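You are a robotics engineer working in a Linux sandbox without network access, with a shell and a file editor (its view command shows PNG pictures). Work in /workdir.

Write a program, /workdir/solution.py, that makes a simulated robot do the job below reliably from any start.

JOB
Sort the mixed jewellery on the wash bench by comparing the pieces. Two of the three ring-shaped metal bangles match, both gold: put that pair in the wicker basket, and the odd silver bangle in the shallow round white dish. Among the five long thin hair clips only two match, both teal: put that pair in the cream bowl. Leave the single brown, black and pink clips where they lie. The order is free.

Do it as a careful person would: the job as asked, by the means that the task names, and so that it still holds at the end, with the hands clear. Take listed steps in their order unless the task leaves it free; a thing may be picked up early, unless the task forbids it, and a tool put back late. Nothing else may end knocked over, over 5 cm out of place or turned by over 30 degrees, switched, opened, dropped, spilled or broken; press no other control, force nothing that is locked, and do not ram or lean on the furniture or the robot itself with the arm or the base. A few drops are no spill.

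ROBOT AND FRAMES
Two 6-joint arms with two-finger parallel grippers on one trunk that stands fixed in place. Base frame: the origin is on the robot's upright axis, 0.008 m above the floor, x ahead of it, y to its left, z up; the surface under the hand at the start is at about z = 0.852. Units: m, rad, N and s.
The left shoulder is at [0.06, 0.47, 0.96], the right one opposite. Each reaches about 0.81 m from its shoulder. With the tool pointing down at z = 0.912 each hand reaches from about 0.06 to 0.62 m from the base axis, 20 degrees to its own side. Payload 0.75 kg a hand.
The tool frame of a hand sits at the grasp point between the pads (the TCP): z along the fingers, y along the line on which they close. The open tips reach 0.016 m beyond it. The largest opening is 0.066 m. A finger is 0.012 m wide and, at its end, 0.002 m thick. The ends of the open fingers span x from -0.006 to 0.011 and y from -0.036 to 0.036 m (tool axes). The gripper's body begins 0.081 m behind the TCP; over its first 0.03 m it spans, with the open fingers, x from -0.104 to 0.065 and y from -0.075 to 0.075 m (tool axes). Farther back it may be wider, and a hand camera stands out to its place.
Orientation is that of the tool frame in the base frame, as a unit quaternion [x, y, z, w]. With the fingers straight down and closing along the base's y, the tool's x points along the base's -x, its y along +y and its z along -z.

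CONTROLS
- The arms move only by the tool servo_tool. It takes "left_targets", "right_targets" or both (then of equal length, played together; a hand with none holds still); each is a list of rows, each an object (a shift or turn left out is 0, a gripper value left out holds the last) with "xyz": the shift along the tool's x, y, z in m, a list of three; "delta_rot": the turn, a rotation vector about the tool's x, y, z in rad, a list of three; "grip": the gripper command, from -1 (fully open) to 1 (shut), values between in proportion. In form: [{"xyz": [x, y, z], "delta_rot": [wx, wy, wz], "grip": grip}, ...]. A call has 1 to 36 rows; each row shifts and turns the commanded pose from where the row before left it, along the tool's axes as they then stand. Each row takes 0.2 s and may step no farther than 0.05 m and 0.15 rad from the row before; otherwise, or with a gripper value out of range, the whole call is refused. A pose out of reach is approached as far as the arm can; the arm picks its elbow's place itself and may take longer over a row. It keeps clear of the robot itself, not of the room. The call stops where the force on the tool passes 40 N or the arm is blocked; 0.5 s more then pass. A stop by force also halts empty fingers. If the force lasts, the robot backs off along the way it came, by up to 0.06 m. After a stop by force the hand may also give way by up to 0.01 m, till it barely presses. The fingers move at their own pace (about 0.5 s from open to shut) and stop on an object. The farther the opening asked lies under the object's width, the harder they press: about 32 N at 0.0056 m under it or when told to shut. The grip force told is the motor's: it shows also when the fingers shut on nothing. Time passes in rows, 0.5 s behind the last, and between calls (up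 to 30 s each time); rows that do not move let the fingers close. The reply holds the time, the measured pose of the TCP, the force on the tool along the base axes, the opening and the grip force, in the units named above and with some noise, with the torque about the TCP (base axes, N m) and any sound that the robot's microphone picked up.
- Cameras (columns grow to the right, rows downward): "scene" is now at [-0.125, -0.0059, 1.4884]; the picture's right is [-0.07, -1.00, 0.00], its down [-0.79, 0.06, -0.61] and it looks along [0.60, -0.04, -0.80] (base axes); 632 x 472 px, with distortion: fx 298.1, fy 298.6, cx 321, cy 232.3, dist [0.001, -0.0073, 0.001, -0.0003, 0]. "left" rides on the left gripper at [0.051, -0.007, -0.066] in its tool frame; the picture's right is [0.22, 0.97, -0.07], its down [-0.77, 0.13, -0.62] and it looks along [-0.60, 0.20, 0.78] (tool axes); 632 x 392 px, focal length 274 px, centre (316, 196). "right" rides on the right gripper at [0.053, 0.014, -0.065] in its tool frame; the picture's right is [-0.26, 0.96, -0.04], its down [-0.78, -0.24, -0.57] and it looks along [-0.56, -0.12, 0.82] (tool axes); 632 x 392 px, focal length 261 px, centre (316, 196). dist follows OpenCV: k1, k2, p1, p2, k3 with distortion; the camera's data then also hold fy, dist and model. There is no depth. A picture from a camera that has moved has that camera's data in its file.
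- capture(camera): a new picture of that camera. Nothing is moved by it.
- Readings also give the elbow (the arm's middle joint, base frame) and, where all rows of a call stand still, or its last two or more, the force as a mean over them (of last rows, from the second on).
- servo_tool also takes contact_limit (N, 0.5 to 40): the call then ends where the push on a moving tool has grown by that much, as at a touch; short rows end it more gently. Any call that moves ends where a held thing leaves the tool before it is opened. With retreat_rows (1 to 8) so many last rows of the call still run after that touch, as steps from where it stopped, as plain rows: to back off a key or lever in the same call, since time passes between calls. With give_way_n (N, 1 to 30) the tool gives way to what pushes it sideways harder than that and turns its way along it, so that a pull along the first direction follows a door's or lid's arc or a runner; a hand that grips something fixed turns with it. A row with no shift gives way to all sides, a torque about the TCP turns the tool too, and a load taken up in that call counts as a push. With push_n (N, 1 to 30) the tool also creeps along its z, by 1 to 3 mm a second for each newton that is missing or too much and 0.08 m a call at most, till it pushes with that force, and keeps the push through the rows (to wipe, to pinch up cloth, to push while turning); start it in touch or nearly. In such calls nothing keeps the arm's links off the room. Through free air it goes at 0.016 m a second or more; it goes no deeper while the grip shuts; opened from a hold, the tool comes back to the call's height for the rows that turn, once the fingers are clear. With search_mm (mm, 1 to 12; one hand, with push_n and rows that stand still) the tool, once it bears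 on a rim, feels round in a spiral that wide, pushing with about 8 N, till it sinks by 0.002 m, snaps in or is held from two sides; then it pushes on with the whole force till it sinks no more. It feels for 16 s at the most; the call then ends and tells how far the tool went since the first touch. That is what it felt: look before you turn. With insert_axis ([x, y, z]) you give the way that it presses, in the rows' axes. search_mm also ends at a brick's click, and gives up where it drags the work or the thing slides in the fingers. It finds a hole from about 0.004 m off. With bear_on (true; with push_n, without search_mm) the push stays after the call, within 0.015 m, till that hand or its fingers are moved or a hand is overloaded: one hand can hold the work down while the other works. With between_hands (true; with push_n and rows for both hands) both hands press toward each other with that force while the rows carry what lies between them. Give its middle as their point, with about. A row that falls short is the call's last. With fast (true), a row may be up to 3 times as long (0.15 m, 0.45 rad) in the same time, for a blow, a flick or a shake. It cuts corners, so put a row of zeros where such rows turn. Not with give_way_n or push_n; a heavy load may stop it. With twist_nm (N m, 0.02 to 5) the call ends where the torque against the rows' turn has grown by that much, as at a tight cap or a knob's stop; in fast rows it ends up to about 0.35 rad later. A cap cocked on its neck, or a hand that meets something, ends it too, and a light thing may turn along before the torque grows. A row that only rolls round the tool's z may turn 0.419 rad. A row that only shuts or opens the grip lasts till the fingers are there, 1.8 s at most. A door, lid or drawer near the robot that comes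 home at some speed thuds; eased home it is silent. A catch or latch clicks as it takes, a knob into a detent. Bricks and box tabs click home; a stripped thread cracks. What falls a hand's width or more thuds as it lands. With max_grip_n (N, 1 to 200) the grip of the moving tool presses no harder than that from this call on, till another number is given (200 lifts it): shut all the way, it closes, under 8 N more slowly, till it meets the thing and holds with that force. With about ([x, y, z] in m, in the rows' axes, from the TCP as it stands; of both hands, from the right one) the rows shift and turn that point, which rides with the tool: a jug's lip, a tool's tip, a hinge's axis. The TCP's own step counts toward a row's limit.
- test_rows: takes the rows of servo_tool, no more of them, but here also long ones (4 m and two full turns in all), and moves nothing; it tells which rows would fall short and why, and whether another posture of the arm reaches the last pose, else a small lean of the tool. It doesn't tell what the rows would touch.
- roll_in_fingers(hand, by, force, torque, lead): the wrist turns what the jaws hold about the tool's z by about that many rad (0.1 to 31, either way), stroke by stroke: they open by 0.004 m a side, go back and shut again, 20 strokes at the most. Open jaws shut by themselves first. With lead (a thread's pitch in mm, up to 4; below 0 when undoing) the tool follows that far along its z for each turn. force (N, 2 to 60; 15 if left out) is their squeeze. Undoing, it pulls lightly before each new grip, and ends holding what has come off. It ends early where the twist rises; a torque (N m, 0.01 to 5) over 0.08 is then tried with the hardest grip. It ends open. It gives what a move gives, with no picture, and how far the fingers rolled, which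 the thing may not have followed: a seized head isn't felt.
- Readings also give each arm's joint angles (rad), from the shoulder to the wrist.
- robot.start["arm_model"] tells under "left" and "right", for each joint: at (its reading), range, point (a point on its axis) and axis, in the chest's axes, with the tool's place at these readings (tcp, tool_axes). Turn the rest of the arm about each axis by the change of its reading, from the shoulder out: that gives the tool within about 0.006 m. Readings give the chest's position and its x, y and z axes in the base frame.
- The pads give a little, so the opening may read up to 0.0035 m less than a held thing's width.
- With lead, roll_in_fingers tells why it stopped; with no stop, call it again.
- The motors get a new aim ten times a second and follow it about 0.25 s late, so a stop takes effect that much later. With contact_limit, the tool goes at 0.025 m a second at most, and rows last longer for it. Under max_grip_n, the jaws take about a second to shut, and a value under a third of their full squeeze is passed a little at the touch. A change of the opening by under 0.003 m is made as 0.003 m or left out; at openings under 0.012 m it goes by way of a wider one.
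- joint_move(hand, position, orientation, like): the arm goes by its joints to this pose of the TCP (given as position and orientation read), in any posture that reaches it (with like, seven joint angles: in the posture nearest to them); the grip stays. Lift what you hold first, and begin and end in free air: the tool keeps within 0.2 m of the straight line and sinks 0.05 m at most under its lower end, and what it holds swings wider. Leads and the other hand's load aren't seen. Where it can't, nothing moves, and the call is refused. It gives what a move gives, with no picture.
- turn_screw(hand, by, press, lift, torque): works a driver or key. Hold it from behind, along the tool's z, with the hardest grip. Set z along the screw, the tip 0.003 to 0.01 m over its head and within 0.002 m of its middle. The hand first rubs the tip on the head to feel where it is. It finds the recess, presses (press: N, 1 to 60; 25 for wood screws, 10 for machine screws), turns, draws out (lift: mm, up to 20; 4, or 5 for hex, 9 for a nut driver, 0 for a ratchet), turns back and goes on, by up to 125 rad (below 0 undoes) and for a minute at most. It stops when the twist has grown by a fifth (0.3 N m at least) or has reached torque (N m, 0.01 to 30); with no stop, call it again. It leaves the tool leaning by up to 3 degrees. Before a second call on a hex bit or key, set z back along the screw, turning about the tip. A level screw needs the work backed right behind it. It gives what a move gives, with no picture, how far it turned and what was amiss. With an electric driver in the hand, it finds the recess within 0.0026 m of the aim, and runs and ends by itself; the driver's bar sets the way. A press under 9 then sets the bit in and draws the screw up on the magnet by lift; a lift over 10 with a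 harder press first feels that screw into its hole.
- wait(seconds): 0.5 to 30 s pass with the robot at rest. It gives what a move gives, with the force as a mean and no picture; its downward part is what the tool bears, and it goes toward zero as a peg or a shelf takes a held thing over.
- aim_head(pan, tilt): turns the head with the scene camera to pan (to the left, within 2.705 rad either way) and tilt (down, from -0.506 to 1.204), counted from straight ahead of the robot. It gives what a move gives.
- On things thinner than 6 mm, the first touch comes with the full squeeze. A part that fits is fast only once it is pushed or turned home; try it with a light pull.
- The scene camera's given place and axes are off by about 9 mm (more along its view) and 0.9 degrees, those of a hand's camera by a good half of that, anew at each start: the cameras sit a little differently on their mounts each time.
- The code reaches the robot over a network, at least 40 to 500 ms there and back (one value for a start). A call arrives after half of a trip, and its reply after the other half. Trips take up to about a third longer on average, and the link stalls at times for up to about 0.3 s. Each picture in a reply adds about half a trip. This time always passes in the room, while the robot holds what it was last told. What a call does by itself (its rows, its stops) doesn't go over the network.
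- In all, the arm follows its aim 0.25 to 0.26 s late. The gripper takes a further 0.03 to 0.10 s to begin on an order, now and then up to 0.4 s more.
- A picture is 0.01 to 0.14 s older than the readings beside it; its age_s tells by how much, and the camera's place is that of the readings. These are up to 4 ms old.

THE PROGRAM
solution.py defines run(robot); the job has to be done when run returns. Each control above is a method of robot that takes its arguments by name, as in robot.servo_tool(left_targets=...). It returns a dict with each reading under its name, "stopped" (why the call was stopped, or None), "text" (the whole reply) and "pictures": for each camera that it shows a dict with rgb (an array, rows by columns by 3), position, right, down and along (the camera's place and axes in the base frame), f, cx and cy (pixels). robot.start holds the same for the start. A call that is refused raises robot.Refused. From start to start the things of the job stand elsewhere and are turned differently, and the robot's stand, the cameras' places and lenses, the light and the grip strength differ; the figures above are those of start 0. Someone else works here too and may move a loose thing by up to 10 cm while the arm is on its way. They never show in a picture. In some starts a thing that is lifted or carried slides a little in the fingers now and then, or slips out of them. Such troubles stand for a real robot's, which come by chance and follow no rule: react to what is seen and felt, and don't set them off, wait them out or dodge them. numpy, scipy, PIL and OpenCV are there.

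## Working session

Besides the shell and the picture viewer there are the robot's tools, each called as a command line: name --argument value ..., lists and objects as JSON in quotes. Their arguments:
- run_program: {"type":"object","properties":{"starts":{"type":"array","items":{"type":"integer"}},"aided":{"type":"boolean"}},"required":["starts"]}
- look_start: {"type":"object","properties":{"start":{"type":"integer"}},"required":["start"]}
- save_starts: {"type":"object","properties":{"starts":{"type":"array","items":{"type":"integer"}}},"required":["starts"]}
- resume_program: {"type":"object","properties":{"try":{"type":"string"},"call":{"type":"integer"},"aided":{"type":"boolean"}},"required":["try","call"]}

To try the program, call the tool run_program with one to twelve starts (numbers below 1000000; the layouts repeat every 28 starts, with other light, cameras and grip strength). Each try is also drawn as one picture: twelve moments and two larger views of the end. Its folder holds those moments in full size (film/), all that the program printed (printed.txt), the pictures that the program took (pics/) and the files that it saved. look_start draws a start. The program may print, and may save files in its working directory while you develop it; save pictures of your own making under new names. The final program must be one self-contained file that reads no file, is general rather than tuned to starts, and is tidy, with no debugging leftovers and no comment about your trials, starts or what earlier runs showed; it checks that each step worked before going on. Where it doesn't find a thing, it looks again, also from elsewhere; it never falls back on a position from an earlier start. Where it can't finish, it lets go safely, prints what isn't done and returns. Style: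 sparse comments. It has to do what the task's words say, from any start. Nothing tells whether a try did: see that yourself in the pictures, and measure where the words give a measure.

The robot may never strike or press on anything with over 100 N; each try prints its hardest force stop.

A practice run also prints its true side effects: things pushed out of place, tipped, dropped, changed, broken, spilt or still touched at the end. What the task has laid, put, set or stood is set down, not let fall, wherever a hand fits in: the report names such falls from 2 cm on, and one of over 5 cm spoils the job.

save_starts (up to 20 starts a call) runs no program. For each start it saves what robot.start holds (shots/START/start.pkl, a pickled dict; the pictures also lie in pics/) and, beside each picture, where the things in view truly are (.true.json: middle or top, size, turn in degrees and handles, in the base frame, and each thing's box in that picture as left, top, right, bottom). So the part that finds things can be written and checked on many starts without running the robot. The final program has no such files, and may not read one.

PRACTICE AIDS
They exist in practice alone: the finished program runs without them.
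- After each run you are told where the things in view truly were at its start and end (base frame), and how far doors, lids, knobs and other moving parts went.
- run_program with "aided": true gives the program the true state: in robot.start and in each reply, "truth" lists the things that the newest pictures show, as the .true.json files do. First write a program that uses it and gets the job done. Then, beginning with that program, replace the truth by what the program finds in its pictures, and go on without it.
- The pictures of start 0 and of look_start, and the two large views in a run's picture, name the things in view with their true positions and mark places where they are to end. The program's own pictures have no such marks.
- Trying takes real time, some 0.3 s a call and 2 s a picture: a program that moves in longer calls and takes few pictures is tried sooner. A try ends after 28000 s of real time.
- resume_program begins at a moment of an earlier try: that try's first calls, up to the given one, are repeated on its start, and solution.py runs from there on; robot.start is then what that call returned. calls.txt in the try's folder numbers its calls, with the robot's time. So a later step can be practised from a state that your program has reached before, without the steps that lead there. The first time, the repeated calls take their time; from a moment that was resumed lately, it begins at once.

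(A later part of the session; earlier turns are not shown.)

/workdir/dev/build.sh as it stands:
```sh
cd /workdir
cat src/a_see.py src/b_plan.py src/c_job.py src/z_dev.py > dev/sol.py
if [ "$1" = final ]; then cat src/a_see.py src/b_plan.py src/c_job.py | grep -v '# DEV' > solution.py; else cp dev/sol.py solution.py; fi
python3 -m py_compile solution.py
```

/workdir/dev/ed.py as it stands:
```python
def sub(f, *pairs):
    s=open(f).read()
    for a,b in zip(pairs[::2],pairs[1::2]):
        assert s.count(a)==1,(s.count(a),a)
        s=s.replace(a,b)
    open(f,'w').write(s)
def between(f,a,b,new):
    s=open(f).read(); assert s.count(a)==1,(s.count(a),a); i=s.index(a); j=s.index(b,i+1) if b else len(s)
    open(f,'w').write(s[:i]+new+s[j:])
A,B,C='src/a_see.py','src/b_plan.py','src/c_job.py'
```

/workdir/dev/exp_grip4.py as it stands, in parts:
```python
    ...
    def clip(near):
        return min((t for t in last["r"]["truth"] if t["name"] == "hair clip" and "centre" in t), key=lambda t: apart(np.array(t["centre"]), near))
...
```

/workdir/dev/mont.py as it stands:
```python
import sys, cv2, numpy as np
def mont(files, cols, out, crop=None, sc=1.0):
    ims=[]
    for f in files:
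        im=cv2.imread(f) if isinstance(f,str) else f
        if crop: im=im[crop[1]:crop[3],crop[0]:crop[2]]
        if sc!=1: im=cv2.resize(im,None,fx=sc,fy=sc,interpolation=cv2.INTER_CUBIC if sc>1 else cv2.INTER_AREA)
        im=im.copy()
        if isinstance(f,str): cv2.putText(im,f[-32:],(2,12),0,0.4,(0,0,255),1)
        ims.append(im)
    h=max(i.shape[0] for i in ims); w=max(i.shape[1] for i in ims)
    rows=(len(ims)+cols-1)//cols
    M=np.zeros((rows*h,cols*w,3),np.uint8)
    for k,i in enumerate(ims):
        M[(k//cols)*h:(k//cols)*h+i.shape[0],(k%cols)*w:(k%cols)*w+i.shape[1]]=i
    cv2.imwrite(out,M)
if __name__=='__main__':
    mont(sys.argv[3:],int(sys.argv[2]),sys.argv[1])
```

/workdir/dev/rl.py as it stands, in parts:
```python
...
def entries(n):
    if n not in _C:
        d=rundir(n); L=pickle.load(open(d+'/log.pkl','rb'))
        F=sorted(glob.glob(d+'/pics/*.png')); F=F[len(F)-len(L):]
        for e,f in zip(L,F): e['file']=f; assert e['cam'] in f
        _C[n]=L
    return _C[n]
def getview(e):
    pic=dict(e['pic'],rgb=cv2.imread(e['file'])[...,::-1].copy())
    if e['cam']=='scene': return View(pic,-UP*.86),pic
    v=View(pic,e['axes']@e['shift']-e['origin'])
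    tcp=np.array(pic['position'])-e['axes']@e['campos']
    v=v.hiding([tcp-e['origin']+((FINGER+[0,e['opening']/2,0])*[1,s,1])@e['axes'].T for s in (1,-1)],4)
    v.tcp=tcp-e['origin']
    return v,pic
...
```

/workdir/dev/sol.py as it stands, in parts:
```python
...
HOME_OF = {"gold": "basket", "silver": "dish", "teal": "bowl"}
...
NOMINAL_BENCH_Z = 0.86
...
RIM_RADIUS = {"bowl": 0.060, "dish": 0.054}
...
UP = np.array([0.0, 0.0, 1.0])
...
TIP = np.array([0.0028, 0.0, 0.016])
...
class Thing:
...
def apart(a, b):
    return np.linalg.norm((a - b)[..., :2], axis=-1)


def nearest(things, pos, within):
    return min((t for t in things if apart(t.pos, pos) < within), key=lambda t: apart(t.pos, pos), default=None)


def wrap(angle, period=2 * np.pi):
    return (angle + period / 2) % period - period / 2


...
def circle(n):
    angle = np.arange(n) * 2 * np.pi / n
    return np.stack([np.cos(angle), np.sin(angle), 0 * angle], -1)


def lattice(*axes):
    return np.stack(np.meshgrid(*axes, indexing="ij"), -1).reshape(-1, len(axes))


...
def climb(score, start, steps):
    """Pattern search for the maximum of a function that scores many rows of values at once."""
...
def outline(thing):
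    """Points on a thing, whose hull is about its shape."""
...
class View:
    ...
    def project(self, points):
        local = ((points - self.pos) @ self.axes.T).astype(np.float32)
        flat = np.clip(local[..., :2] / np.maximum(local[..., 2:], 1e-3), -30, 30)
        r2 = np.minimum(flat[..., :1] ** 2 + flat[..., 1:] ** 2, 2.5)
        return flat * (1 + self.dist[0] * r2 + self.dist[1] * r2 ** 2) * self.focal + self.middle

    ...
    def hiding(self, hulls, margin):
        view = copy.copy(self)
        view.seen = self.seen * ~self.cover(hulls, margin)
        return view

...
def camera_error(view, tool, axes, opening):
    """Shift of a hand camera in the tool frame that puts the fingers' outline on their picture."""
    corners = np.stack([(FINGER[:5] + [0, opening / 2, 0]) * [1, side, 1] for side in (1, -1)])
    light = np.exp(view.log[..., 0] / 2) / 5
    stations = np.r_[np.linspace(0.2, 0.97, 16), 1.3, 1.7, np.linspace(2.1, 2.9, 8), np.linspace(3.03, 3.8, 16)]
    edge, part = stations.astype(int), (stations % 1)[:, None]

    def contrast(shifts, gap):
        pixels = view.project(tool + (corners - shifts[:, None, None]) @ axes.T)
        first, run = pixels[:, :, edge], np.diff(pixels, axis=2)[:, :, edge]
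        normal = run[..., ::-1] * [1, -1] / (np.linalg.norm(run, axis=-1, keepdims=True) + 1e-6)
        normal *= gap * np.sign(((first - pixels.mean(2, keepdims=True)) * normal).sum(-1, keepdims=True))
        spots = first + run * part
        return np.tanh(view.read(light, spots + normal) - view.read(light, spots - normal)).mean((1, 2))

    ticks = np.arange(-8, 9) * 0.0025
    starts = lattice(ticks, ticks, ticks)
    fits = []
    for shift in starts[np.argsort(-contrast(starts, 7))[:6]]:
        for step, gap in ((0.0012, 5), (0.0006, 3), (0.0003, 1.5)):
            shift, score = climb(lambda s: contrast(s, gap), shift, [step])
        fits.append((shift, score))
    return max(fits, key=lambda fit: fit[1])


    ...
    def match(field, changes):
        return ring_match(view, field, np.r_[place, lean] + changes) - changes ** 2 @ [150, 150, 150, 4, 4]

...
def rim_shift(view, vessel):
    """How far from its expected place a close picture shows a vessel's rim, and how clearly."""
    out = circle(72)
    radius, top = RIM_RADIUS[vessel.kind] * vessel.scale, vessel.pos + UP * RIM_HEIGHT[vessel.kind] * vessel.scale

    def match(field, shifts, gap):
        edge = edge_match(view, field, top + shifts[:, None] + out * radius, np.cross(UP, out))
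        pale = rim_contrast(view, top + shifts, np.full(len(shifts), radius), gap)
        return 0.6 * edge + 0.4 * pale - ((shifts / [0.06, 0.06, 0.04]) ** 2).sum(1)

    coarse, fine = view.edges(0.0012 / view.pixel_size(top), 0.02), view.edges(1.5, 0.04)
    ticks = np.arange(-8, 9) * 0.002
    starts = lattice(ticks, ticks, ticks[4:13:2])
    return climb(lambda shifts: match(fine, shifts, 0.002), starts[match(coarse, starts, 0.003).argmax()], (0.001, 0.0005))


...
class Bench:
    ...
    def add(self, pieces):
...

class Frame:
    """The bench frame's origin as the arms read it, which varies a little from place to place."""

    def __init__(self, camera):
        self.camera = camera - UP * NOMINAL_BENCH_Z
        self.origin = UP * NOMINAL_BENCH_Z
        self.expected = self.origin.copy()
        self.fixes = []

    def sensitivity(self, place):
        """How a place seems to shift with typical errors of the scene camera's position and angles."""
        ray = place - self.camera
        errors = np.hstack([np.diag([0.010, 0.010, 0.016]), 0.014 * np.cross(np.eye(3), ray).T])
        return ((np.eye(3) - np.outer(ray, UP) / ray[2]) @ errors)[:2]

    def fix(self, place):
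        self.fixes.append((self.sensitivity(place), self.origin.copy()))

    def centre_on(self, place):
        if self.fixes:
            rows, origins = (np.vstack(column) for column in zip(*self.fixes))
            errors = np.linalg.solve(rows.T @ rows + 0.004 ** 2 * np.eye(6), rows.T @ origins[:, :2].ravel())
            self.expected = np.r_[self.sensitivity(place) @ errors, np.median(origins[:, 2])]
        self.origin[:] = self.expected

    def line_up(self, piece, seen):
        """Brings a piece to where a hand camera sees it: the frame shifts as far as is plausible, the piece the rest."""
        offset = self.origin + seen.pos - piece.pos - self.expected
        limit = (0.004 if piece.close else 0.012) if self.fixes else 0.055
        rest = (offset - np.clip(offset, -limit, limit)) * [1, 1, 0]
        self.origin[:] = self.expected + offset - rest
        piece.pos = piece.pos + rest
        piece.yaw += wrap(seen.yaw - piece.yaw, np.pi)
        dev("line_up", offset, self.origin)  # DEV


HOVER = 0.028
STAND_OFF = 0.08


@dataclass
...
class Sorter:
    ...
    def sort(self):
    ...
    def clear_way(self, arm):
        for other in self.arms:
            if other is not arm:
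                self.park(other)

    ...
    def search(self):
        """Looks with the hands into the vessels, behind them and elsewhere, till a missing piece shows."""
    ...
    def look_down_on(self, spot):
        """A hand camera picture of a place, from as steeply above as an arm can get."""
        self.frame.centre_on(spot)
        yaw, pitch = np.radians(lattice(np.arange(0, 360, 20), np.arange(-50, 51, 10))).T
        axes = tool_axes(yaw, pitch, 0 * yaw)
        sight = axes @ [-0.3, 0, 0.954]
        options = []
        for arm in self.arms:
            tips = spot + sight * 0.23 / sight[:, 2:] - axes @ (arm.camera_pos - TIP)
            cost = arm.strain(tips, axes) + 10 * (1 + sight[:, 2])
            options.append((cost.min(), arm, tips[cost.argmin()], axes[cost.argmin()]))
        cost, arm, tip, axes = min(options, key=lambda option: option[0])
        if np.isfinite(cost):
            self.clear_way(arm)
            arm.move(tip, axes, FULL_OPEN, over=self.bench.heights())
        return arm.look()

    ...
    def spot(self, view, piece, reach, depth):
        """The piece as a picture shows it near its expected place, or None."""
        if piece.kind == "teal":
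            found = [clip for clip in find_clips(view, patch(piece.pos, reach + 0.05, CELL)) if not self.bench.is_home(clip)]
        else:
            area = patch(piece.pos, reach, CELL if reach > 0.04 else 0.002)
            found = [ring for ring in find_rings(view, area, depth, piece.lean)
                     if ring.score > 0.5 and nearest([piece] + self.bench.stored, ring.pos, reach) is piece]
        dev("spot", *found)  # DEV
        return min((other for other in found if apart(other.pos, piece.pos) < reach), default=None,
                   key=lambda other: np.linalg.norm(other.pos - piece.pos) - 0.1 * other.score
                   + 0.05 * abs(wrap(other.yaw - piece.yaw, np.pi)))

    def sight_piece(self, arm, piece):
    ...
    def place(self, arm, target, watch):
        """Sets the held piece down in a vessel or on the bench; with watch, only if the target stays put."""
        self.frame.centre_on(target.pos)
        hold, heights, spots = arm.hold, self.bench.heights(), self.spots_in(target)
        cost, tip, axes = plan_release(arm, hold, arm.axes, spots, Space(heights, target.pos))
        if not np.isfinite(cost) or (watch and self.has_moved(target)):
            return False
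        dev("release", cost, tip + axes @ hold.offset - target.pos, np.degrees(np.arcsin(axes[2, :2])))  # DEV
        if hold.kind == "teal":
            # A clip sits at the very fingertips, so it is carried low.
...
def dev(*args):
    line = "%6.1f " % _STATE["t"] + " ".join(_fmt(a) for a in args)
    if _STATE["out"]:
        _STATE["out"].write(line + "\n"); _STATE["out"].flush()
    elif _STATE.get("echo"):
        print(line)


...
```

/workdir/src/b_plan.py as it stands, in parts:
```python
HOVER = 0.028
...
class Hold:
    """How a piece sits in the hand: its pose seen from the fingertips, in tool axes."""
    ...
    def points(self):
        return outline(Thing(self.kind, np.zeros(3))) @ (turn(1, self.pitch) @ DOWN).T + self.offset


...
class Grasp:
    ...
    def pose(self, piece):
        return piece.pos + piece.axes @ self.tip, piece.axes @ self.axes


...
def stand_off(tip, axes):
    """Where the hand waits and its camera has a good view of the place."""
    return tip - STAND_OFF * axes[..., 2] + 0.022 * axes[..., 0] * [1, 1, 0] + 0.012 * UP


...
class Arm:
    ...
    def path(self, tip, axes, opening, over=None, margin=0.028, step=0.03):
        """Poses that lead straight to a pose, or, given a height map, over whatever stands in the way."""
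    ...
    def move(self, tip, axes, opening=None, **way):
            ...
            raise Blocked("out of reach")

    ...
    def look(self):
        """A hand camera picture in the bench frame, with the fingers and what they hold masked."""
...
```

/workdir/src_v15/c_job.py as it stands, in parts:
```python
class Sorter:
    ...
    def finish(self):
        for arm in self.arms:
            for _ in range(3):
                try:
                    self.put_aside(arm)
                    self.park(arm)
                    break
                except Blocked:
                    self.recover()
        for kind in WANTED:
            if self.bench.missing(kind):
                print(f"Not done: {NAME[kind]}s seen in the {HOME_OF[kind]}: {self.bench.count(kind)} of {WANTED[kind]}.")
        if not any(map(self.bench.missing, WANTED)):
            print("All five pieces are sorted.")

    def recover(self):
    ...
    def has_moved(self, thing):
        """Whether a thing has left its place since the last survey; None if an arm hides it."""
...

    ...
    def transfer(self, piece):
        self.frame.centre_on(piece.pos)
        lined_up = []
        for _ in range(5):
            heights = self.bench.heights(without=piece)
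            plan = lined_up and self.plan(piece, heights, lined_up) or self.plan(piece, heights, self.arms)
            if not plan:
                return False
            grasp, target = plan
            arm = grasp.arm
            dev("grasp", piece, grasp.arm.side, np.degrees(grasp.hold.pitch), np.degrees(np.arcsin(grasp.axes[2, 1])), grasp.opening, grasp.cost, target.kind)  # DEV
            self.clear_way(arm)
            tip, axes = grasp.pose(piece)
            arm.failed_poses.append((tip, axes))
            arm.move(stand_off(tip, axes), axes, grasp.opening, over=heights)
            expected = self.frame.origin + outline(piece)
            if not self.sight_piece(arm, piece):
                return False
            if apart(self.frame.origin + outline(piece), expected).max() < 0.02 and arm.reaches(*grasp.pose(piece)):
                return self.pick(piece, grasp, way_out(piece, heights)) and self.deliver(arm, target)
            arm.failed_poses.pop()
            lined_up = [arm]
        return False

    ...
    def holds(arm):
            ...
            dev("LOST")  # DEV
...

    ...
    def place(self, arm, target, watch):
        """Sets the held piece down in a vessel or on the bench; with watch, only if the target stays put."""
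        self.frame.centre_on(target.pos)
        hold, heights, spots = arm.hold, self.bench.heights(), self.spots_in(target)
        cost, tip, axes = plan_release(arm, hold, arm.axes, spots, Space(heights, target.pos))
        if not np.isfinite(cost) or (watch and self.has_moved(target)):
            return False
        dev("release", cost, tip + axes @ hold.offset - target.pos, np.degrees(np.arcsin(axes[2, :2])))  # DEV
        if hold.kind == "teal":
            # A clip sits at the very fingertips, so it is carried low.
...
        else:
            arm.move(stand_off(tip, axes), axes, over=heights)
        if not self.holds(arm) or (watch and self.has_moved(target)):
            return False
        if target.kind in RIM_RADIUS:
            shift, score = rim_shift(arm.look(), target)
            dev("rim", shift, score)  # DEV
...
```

View /workdir/dev/m0.png

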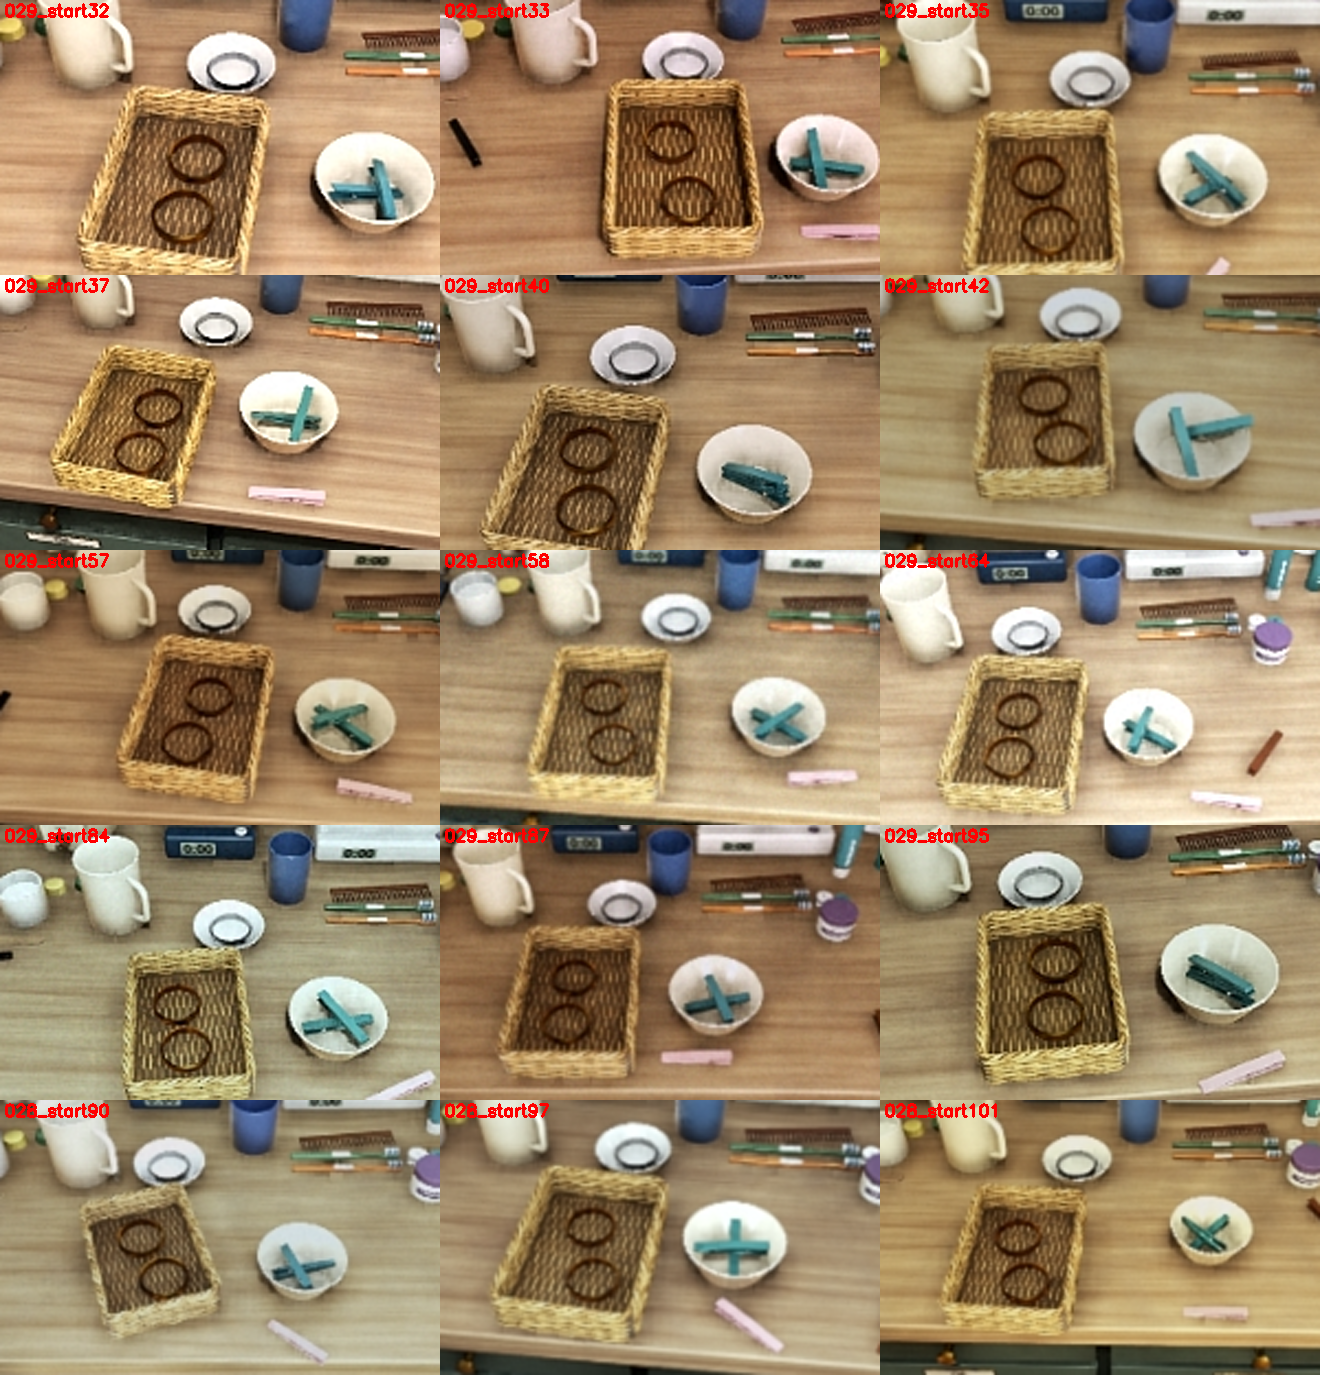

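```bash
cd /workdir && grep -v '    \.\|scene$\| ncc\|calibrate' runs/029_start42/dev.txt | awk '$1<225' | sed 's/ k1.00//g; s/  */ /g' | cut -c1-420 | sed -n '1,1p;28,80p'
```

```text
 3.6 pic 0 left
 65.7 spot <gold 0.384,0.052,0.007 y0 s0.81 t-0.27>
 68.9 survey <bowl 0.373,-0.101,0.000 y0 k1.07 s0.92 t-0.03> <dish 0.617,0.031,0.000 y0 k1.02 s0.95 t0.06> <basket 0.426,0.070,0.000 y2 k0.98 s0.63 t0.00> <silver 0.539,-0.123,0.000 y0 s0.86 t-0.07> <gold 0.506,0.253,0.000 y0 s0.83 t-0.42> <teal 0.327,-0.231,0.000 y81 s0.83 t0.00> <teal 0.379,-0.279,0.000 y99 s0.83 t-0.00>
 68.9 grasp <gold 0.506,0.253,0.000 y0 s0.83 t-0.42> left 20 0 0.026 0.5378 basket
 73.7 pic 16 left {ngle 0.501,0.259,-0.002 y157 t0}
 73.7 spot <gold 0.502,0.254,-0.005 y0 s0.85 t-0.87>
 73.7 line_up [-0.0039 0.0008 -0.0055] [-0.0051 -0.0176 0.8656]
 76.3 pic 17 left {ngle 0.505,0.259,0.003 y157 t0}
 76.3 spot <gold 0.505,0.258,0.002 y0 s0.79 t-0.85>
 76.3 line_up [-0.0048 0.005 -0.0037] [-0.0059 -0.0135 0.8674]
 78.2 pic 18 left {ngle 0.506,0.254,0.002 y157 t0}
 78.2 spot <gold 0.506,0.253,0.001 y0 s0.79 t-0.84>
 78.2 line_up [-0.0047 0.005 -0.0032] [-0.0059 -0.0135 0.8679]
 86.5 touch [ 0.0005 -0.0002 0.0039]
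 96.6 shut 0.0058
 97.8 release 0.2261 [0.0388 0.0136 0.008 ] [-20. 0.]
 111.7 set True [ 0.002 -0.0004 0.0005] 0.0058
 116.1 pic 22 left {ngle 0.468,0.081,0.004 y175 t0} {ngle 0.390,0.056,0.004 y49 t0}
 116.1 spot <gold 0.466,0.079,-0.001 y0 s0.75 t-0.75>
 119.4 survey <bowl 0.373,-0.101,0.000 y0 k1.07 s0.92 t-0.03> <dish 0.617,0.031,0.000 y0 k1.02 s0.95 t0.06> <basket 0.426,0.070,0.000 y2 k0.98 s0.63 t0.00> <silver 0.539,-0.123,0.000 y0 s0.86 t-0.08> <teal 0.327,-0.231,0.000 y81 s0.83 t0.00> <teal 0.379,-0.279,0.000 y99 s0.83 t-0.00>
 119.4 grasp <teal 0.327,-0.231,0.000 y81 s0.83 t0.00> right 0 0 0.023 2.011 bowl
 123.6 pic 24 right {clip 0.371,-0.262,-0.002 y-78 t0} {clip 0.322,-0.216,-0.002 y-97 t0} {clip 0.284,-0.196,-0.002 y91 t0}
 123.6 spot <teal 0.358,-0.239,0.000 y94 s0.81 t-0.05> <teal 0.311,-0.196,0.000 y79 s0.45 t0.00>
 123.6 line_up [ 0.0303 -0.0082 0. ] [ 0.0107 -0.0178 0.8715]
 123.6 grasp <teal 0.346,-0.231,0.000 y94 s0.83 t0.00> right -10 0 0.032 1.678 bowl
 125.4 pic 26 right {clip 0.359,-0.254,-0.002 y-78 t0} {clip 0.310,-0.208,-0.002 y-97 t0} {clip 0.272,-0.188,-0.002 y91 t0}
 125.4 spot <teal 0.342,-0.232,0.000 y98 s0.81 t-0.01> <teal 0.296,-0.188,0.000 y80 s0.39 t0.01>
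 125.4 line_up [ 0.0088 -0.0088 0. ] [ 0.0075 -0.0184 0.8715]
 128.6 pic 27 right {clip 0.363,-0.254,-0.002 y-78 t0} {clip 0.314,-0.208,-0.002 y-97 t0} {clip 0.276,-0.188,-0.002 y91 t0}
 128.6 spot <teal 0.346,-0.240,0.000 y96 s0.67 t-0.05> <teal 0.302,-0.197,0.000 y81 s0.33 t0.01>
 128.6 line_up [ 0.0093 -0.0179 0. ] [ 0.008 -0.0216 0.8715]
 131.3 pic 28 right {clip 0.362,-0.250,-0.002 y-78 t0} {clip 0.313,-0.204,-0.002 y-97 t0} {clip 0.275,-0.184,-0.002 y91 t0}
 131.3 spot <teal 0.347,-0.234,0.000 y96 s0.77 t-0.06>
 131.3 line_up [ 0.0104 -0.0095 0. ] [ 0.0091 -0.0192 0.8715]
 133.0 pic 29 right {clip 0.361,-0.253,-0.002 y-78 t0} {clip 0.312,-0.207,-0.002 y-97 t0} {clip 0.274,-0.187,-0.002 y91 t0}
 133.0 spot <teal 0.345,-0.237,0.000 y96 s0.73 t-0.06>
 133.0 line_up [ 0.0098 -0.0092 0. ] [ 0.0085 -0.0188 0.8715]
 143.4 touch [-0.0004 0.0003 -0.004 ]
 152.8 shut 0.0115
 156.3 release 0.6481 [0. 0. 0.028] [10. 0.]
 159.0 pic 32 right {clip 0.388,-0.120,0.066 y-73 t4} {bowl 0.360,-0.085,-0.002 y180 t0}
 159.0 rim [-0.005 -0.0025 -0.0025] 0.1101
 165.8 set True [-0.0001 0.0008 -0.0025] 0.0118
 170.0 pic 34 right {clip 0.378,-0.113,0.004 y-93 t39} {bowl 0.360,-0.085,-0.002 y-180 t0}
 170.0 cover 1.147
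 173.9 survey <bowl 0.373,-0.103,0.000 y0 k1.07 s0.87 t-0.05> <dish 0.617,0.031,0.000 y0 k1.01 s0.95 t0.06> <basket 0.426,0.070,0.000 y2 k0.98 s0.63 t0.00> <silver 0.538,-0.123,0.000 y0 s0.86 t-0.10> <teal 0.327,-0.231,0.000 y81 s0.83 t0.00>
 173.9 grasp <teal 0.327,-0.231,0.000 y81 s0.83 t0.00> right 0 0 0.032 4.969 bowl
 179.2 pic 36 right {clip 0.314,-0.209,-0.002 y-97 t0} {clip 0.276,-0.189,-0.002 y91 t0}
 179.2 spot <teal 0.302,-0.188,0.000 y81 s0.54 t0.00>
 179.2 line_up [-0.0254 0.0429 0. ] [-0.0053 -0.0054 0.8711]
 179.2 grasp <teal 0.314,-0.200,0.000 y81 s0.83 t0.00> right 0 8 0.023 7.886 bowl
 181.6 pic 38 right {clip 0.326,-0.221,-0.002 y-97 t0} {clip 0.288,-0.201,-0.002 y91 t0}
 181.6 spot <teal 0.313,-0.197,0.000 y79 s0.77 t0.00>
 181.6 line_up [-0.0129 0.0148 0. ] [-0.0053 -0.0054 0.8711]
```

```bash
cd /workdir && cat > dev/t_off.py <<'E'
import glob,re,numpy as np
np.set_printoptions(suppress=True,linewidth=200)
out=[];R=[]
for f in sorted(glob.glob('runs/0[123]*/dev.txt')):
    if int(f[5:8])<17: continue
    offs={'left':[],'right':[]};last=None
    for l in open(f):
        w=l.split()
        if len(w)>3 and w[1]=='pic' and w[3]!='scene':
            side=w[3]; T=[np.array(m,float) for m in re.findall(r'\{(?:ngle|clip) (\S+?),(\S+?),',l)]
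        elif len(w)>2 and w[1]=='spot' and T:
            p=np.array(re.search(r'<\w+ (\S+?),(\S+?),',l).groups(),float)
            last=(side,min((p-t for t in T),key=np.linalg.norm))
        elif len(w)>1 and w[1]=='shut' and last: offs[last[0]].append(last[1]*1000); last=None
        elif len(w)>1 and w[1]=='rim':
            n=[float(x) for x in re.findall(r'(?<![a-z])-?\d+\.?\d*(?:e-\d+)?',l[8:])]; R.append((n[3],np.round(np.array(n[:3])*1000),f[5:-8],w[0]))
    if offs['left'] and offs['right']:
        a,b=np.median(offs['left'],0),np.median(offs['right'],0)
        out.append((np.linalg.norm(a-b),a.round(),b.round(),f[5:-8]))
out.sort(key=lambda o:-o[0])
print(len(out),np.quantile([o[0] for o in out],[.25,.5,.75,.9]).round(1))
print('sd',np.std([o[1] for o in out],0),np.std([o[2] for o in out],0),'mean',np.mean([o[1] for o in out],0),np.mean([o[2] for o in out],0))
for o in out[:8]: print(round(o[0]),*o[1:])
R.sort(key=lambda r:r[0]); print(len(R),np.quantile([r[0] for r in R],[.05,.1,.25,.5]))
for r in R[:22]: print(*r)
E
python3 dev/t_off.py
```

```text
67 [ 3.   5.8  8.9 15. ]
sd [1.86381998 2.29588919] [8.29112202 8.92474914] mean [ 2.49253731 -0.73134328] [1.05970149 0.92537313]
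56 [ 3. -1.] [ 58. -11.] 022_start47
46 [3. 0.] [-10. -44.] 019_start47
46 [3. 0.] [-18.  41.] 022_start75
23 [-1. -3.] [-10.  18.] 018_start14
21 [ 1. -3.] [-9. 16.] 029_start42
17 [ 7. -2.] [-8.  7.] 018_start16
15 [ 8. -2.] [-3.  8.] 026_start44
15 [ 9. -1.] [-3.  8.] 022_start44
198 [0.32937  0.37631  0.462525 0.5909  ]
0.0 [0. 0. 0.] 028_start90 326.5
0.05793 [-5. 17.  4.] 029_start42 209.4
0.1101 [-5. -2. -2.] 029_start42 159.0
0.1663 [-2.  1. -5.] 022_start75 238.9
0.1743 [-10.   4.  -5.] 018_start16 157.6
0.2149 [-6. -6. -1.] 018_start26 242.3
0.2513 [-4. -2. -2.] 019_start39 319.9
0.3044 [-9.  2. -4.] 029_start95 316.0
0.3199 [ 4. -4. -8.] 017_start13 185.8
0.3224 [-10.   6.  -7.] 018_start16 236.9
0.3306 [-11.   7.   3.] 026_start82 190.7
0.3343 [-9.  0.  0.] 019_start43 273.4
0.3349 [ 4. -4. -7.] 019_start54 266.1
0.3472 [ 0. -2.  2.] 029_start84 226.1
0.3483 [-7. -3.  0.] 022_start67 255.8
0.3595 [  2. -13.   0.] 017_start11 280.6
0.3633 [-2.  2.  2.] 028_start44 192.9
0.3657 [ -2.  -3. -10.] 029_start58 214.6
0.3698 [-10.  11.  -8.] 024_start43 350.3
0.3754 [ 4.  8. -4.] 022_start43 147.6
0.3767 [-4.  0.  0.] 018_start24 173.3
0.3771 [ 5.  8. -4.] 019_start43 146.9
```

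```bash
cd /workdir && python3 - <<'E'
import sys; sys.path.insert(0,'dev')
from ed import *
sub(A,'''        return 0.6 * edge + 0.4 * pale - ((shifts / [0.06, 0.06, 0.04]) ** 2).sum(1)
''','''        return 0.6 * edge + 0.4 * pale - np.minimum(apart(shifts, 0) / 0.06, 0.3) ** 2 - (shifts[:, 2] / 0.04) ** 2
''','''    ticks = np.arange(-8, 9) * 0.002
    starts = lattice(ticks, ticks, ticks[4:13:2])
''','''    ticks = np.arange(-22, 23) * 0.002
    starts = lattice(ticks, ticks, ticks[18:27:2])
''')
between(A,'class Frame:',None,'''class Frame:
    """The bench frame's origin as the arms read it, which varies a little with the place and the arm."""

    def __init__(self, camera):
        self.camera = camera - UP * NOMINAL_BENCH_Z
        self.origin = UP * NOMINAL_BENCH_Z
        self.expected = self.origin.copy()
        self.side = None
        self.fixes = []
        self.fixed_sides = set()

    def sensitivity(self, place):
        """How a place seems to shift with typical errors of the scene camera, and of one arm against the other."""
        ray = place - self.camera
        errors = np.hstack([np.diag([0.010, 0.010, 0.016]), 0.014 * np.cross(np.eye(3), ray).T])
        by_arm = 0.005 * np.eye(2) * {"left": 1, "right": -1, None: 0}[self.side]
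        return np.hstack([((np.eye(3) - np.outer(ray, UP) / ray[2]) @ errors)[:2], by_arm])

    def fix(self, place):
        self.fixes.append((self.sensitivity(place), self.origin.copy()))
        self.fixed_sides.add(self.side)

    def centre_on(self, place, side=None):
        self.side = side
        if self.fixes:
            rows, origins = (np.vstack(column) for column in zip(*self.fixes))
            errors = np.linalg.solve(rows.T @ rows + 0.004 ** 2 * np.eye(8), rows.T @ origins[:, :2].ravel())
            self.expected = np.r_[self.sensitivity(place) @ errors, np.median(origins[:, 2])]
        self.origin[:] = self.expected

    def line_up(self, piece, seen):
        """Brings a piece to where a hand camera sees it: the frame shifts as far as is plausible, the piece the rest."""
        offset = self.origin + seen.pos - piece.pos - self.expected
        if not self.fixes:
            limit = 0.055
        elif piece.close:
            limit = 0.004
        else:
            limit = 0.012 if self.side in self.fixed_sides else np.array([0.035, 0.035, 0.012])
        rest = (offset - np.clip(offset, -limit, limit)) * [1, 1, 0]
        self.origin[:] = self.expected + offset - rest
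        piece.pos = piece.pos + rest
        piece.yaw += wrap(seen.yaw - piece.yaw, np.pi)
        dev("line_up", offset, self.origin)  # DEV
''')
sub(C,'''        cost, arm, tip, axes = min(options, key=lambda option: option[0])
''','''        cost, arm, tip, axes = min(options, key=lambda option: option[0])
        self.frame.centre_on(spot, arm.side)
''','''            self.clear_way(arm)
            tip, axes = grasp.pose(piece)
''','''            if arm not in lined_up:
                self.frame.centre_on(piece.pos, arm.side)
            self.clear_way(arm)
            tip, axes = grasp.pose(piece)
''','self.frame.centre_on(target.pos)','self.frame.centre_on(target.pos, arm.side)',
'''        return min((other for other in found if apart(other.pos, piece.pos) < reach), default=None,
                   key=lambda other: np.linalg.norm(other.pos - piece.pos) - 0.1 * other.score
                   + 0.05 * abs(wrap(other.yaw - piece.yaw, np.pi)))
''','''
        def doubt(match):
            offset = match.pos - piece.pos
            neighbours_agree = any(nearest(found, other.pos + offset, 0.015) for other in self.bench.loose if other is not piece)
            return (np.linalg.norm(offset) + 0.05 * abs(wrap(match.yaw - piece.yaw, np.pi))
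                    - 0.1 * match.score - 0.05 * neighbours_agree)

        return min((match for match in found if apart(match.pos, piece.pos) < reach), key=doubt, default=None)
''')
E
sh dev/build.sh; cat > dev/t_rim2.py <<'E'
from rl import *
import re,time
from multiprocessing import Pool
def check(d):
    cv2.setNumThreads(1)
    name='%d:%s'%(int(d[5:8]),d.split('start')[1]); L=entries(name); out=[]
    for l in open(d+'/dev.txt'):
        w=l.split()
        if len(w)>3 and w[1]=='pic': k=int(w[2])
        elif len(w)>1 and w[1]=='rim':
            n=[float(x) for x in re.findall(r'(?<![a-z])-?\d+\.?\d*(?:e-\d+)?',l[8:])]
            e=L[k]; v=getview(e)[0]; h=Hold(**e['hold']); tip=v.tcp+e['axes']@TIP
            v=v.hiding([tip+h.points()@e['axes'].T],8)
            t=time.time(); s,sc=rim_shift(v,Thing(**e['vessels'][HOME_OF[h.kind]]))
            out.append((name,k,h.kind,np.round(np.array(n[:3])*1000),round(n[3],2),np.round(s*1000),round(sc,2),round(time.time()-t,1)))
    return out
if __name__=='__main__':
    D=[d for d in sorted(glob.glob('runs/0[123]*')) if int(d[5:8]) in(17,18,19,22,26,28,29)]
    R=sum(Pool(2).map(check,D),[]); print(len(R))
    for r in R:
        if np.abs(r[3]-r[5]).max()>4: print(*r)
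E
time python3 dev/t_rim2.py
```

```text
196
29:42 32 teal [-5. -2. -2.] 0.11 [-25.  28.  -5.] 0.34 0.2
29:42 43 teal [-5. 17.  4.] 0.06 [-21.  28.  -1.] 0.32 0.2
29:95 53 silver [-9.  2. -4.] 0.3 [ 47. -32.   4.] 0.32 0.2
real	0m20.464s
user	0m34.747s
sys	0m2.719s
```

```bash
cd /workdir && cat > dev/t_rim3.py <<'E'
from rl import *
ims=[]
for a in sys.argv[1:]:
    name,k=a.split('@'); e=entries(name)[int(k)]; v=getview(e)[0]; h=Hold(**e['hold']); tip=v.tcp+e['axes']@TIP
    v=v.hiding([tip+h.points()@e['axes'].T],8); t=Thing(**e['vessels'][HOME_OF[h.kind]])
    s,sc=rim_shift(v,t); im=cv2.imread(e['file']); im[v.seen<.5]//=2
    for sh,c in((0,(255,0,0)),(s,(0,0,255))):
        for p in v.project(outline(t)[24:]+sh): cv2.circle(im,(int(p[0]),int(p[1])),2,c,-1)
    print(a,t.scale,s,sc,[x['size'] for x in e['truth'] if x['name'] in('salts bowl','spare soap dish') and 'centre' in x]); ims.append(im)
mont(ims,2,'dev/m0.png',sc=.8)
E
python3 dev/t_rim3.py 29:42@32 29:42@43 29:95@53; grep -h -B1 " rim " runs/018_start14/dev.txt | cut -c1-150
```

```text
29:42@32 1.0675744884057539 [-0.025   0.028  -0.0045] 0.3374224373367098 [[0.125, 0.122, 0.054]]
29:42@43 1.0675739319337538 [-0.0205  0.0285 -0.001 ] 0.32349798878033964 [[0.125, 0.122, 0.054]]
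29:95@53 0.9944060165368341 [ 0.047  -0.0315  0.0035] 0.31910403167560225 [[0.11, 0.107, 0.027], [0.13, 0.127, 0.055]]
 145.1   pic 30 right {clip 0.373,-0.121,0.057 y-117 t8} {bowl 0.376,-0.099,-0.003 y180 t0}
 145.1 rim [-0.004   0.0165 -0.002 ] 0.4414
--
 194.8   pic 40 right {clip 0.366,-0.135,0.064 y-118 t8} {clip 0.372,-0.122,0.003 y-118 t33} {bowl 0.377,-0.099,-0.003 y179 t0}
 194.8 rim [-0.0015  0.013  -0.0035] 0.5768
--
 244.9   pic 52 right {ngle 0.543,-0.000,0.068 y44 t14} {dish 0.618,0.032,-0.003 y-103 t0}
 244.9 rim [-0.0025 -0.0065 -0.003 ] 0.5236
```

View /workdir/dev/m0.png

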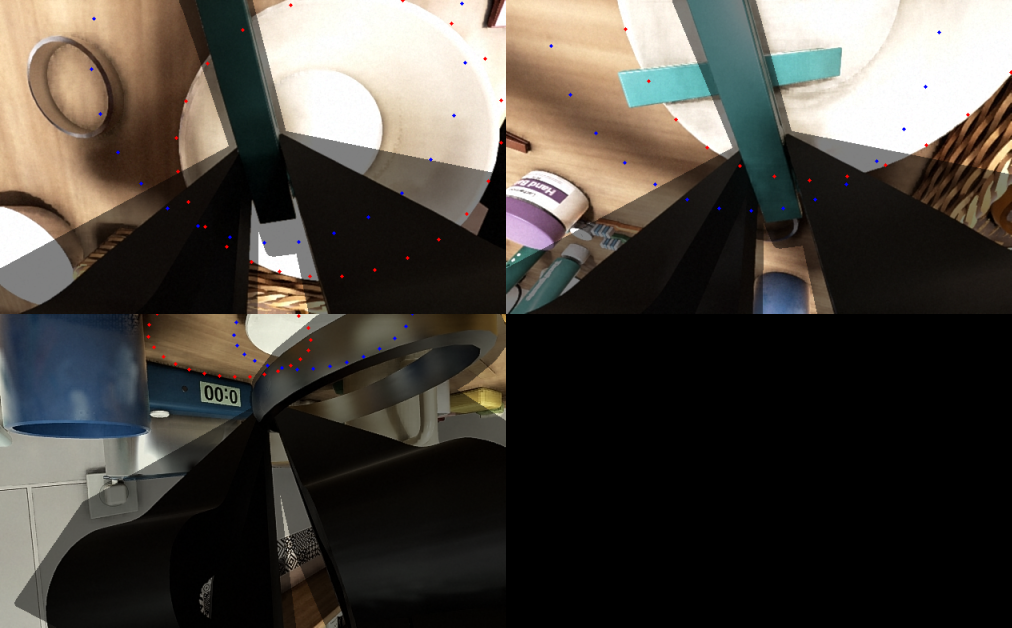

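```bash
cd /workdir && python3 - <<'E'
import sys; sys.path.insert(0,'dev')
from ed import *
sub(A,'''    """How far from its expected place a close picture shows a vessel's rim, and how clearly."""
''','''    """How far from its expected place a close picture shows a vessel's rim; zero if that isn't clear."""
    # A held bangle hides much of the dish, so there a match must be nearer and better.
    reach, enough = (22, 0.3) if vessel.kind == "bowl" else (8, 0.5)
''','''    ticks = np.arange(-22, 23) * 0.002
    starts = lattice(ticks, ticks, ticks[18:27:2])
    return climb(lambda shifts: match(fine, shifts, 0.002), starts[match(coarse, starts, 0.003).argmax()], (0.001, 0.0005))
''','''    ticks = np.arange(-reach, reach + 1) * 0.002
    starts = lattice(ticks, ticks, np.arange(-2, 3) * 0.004)
    shift, score = climb(lambda shifts: match(fine, shifts, 0.002),
                         starts[match(coarse, starts, 0.003).argmax()], (0.001, 0.0005))
    dev("rim", shift, score)  # DEV
    return shift * (score > enough)
''')
between(C,'''        if hold.kind == "teal":
            # A clip sits''','''        arm.failed_poses.append((tip, axes))
        arm.move(tip + HOVER''','''        for _ in range(3):
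            if hold.kind == "teal":
                # A clip sits at the very fingertips, so it is carried low.
                arm.move(tip + HOVER * UP, axes, over=heights, margin=0.016, step=0.022)
            else:
                arm.move(stand_off(tip, axes), axes, over=heights)
            if not self.holds(arm) or (watch and self.has_moved(target)):
                return False
            shift = rim_shift(arm.look(), target) if target.kind in RIM_RADIUS else np.zeros(3)
            self.frame.origin += shift - 0.5 * np.clip(shift, -0.01, 0.01)
            if apart(shift, 0) < 0.015:
                break
''')
E
sh dev/build.sh; sed -n '/def place/,/def confirm/p' src/c_job.py
```

```text
    def place(self, arm, target, watch):
        """Sets the held piece down in a vessel or on the bench; with watch, only if the target stays put."""
        self.frame.centre_on(target.pos, arm.side)
        hold, heights, spots = arm.hold, self.bench.heights(), self.spots_in(target)
        cost, tip, axes = plan_release(arm, hold, arm.axes, spots, Space(heights, target.pos))
        if not np.isfinite(cost) or (watch and self.has_moved(target)):
            return False
        dev("release", cost, tip + axes @ hold.offset - target.pos, np.degrees(np.arcsin(axes[2, :2])))  # DEV
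        for _ in range(3):
            if hold.kind == "teal":
                # A clip sits at the very fingertips, so it is carried low.
                arm.move(tip + HOVER * UP, axes, over=heights, margin=0.016, step=0.022)
            else:
                arm.move(stand_off(tip, axes), axes, over=heights)
            if not self.holds(arm) or (watch and self.has_moved(target)):
                return False
            shift = rim_shift(arm.look(), target) if target.kind in RIM_RADIUS else np.zeros(3)
            self.frame.origin += shift - 0.5 * np.clip(shift, -0.01, 0.01)
            if apart(shift, 0) < 0.015:
                break
        arm.failed_poses.append((tip, axes))
        arm.move(tip + HOVER * UP, axes, step=0.02)
        arm.centre(tip)
        ready = self.holds(arm) and apart(tip, arm.tip) < 0.012 and not (watch and self.has_moved(target))
        if ready:
            arm.lower(tip, 0.0 if target.kind in RIM_RADIUS else 0.012)
        dev("set", ready, arm.tip - tip, arm.opening)  # DEV
        if not ready or arm.tip[2] > tip[2] + 0.02:
            arm.withdraw()
            return False
        arm.failed_poses.pop()
        arm.grip(release_opening(hold.kind))
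        arm.hold = None
        arm.withdraw()
        resting = Thing(hold.kind, (tip + axes @ hold.offset) * [1, 1, 0] + UP * spots[0, 2], np.arctan2(*axes[1::-1, 0]))
        return target.kind == "bench" or self.confirm(arm, resting)

    def confirm(self, arm, resting):
```

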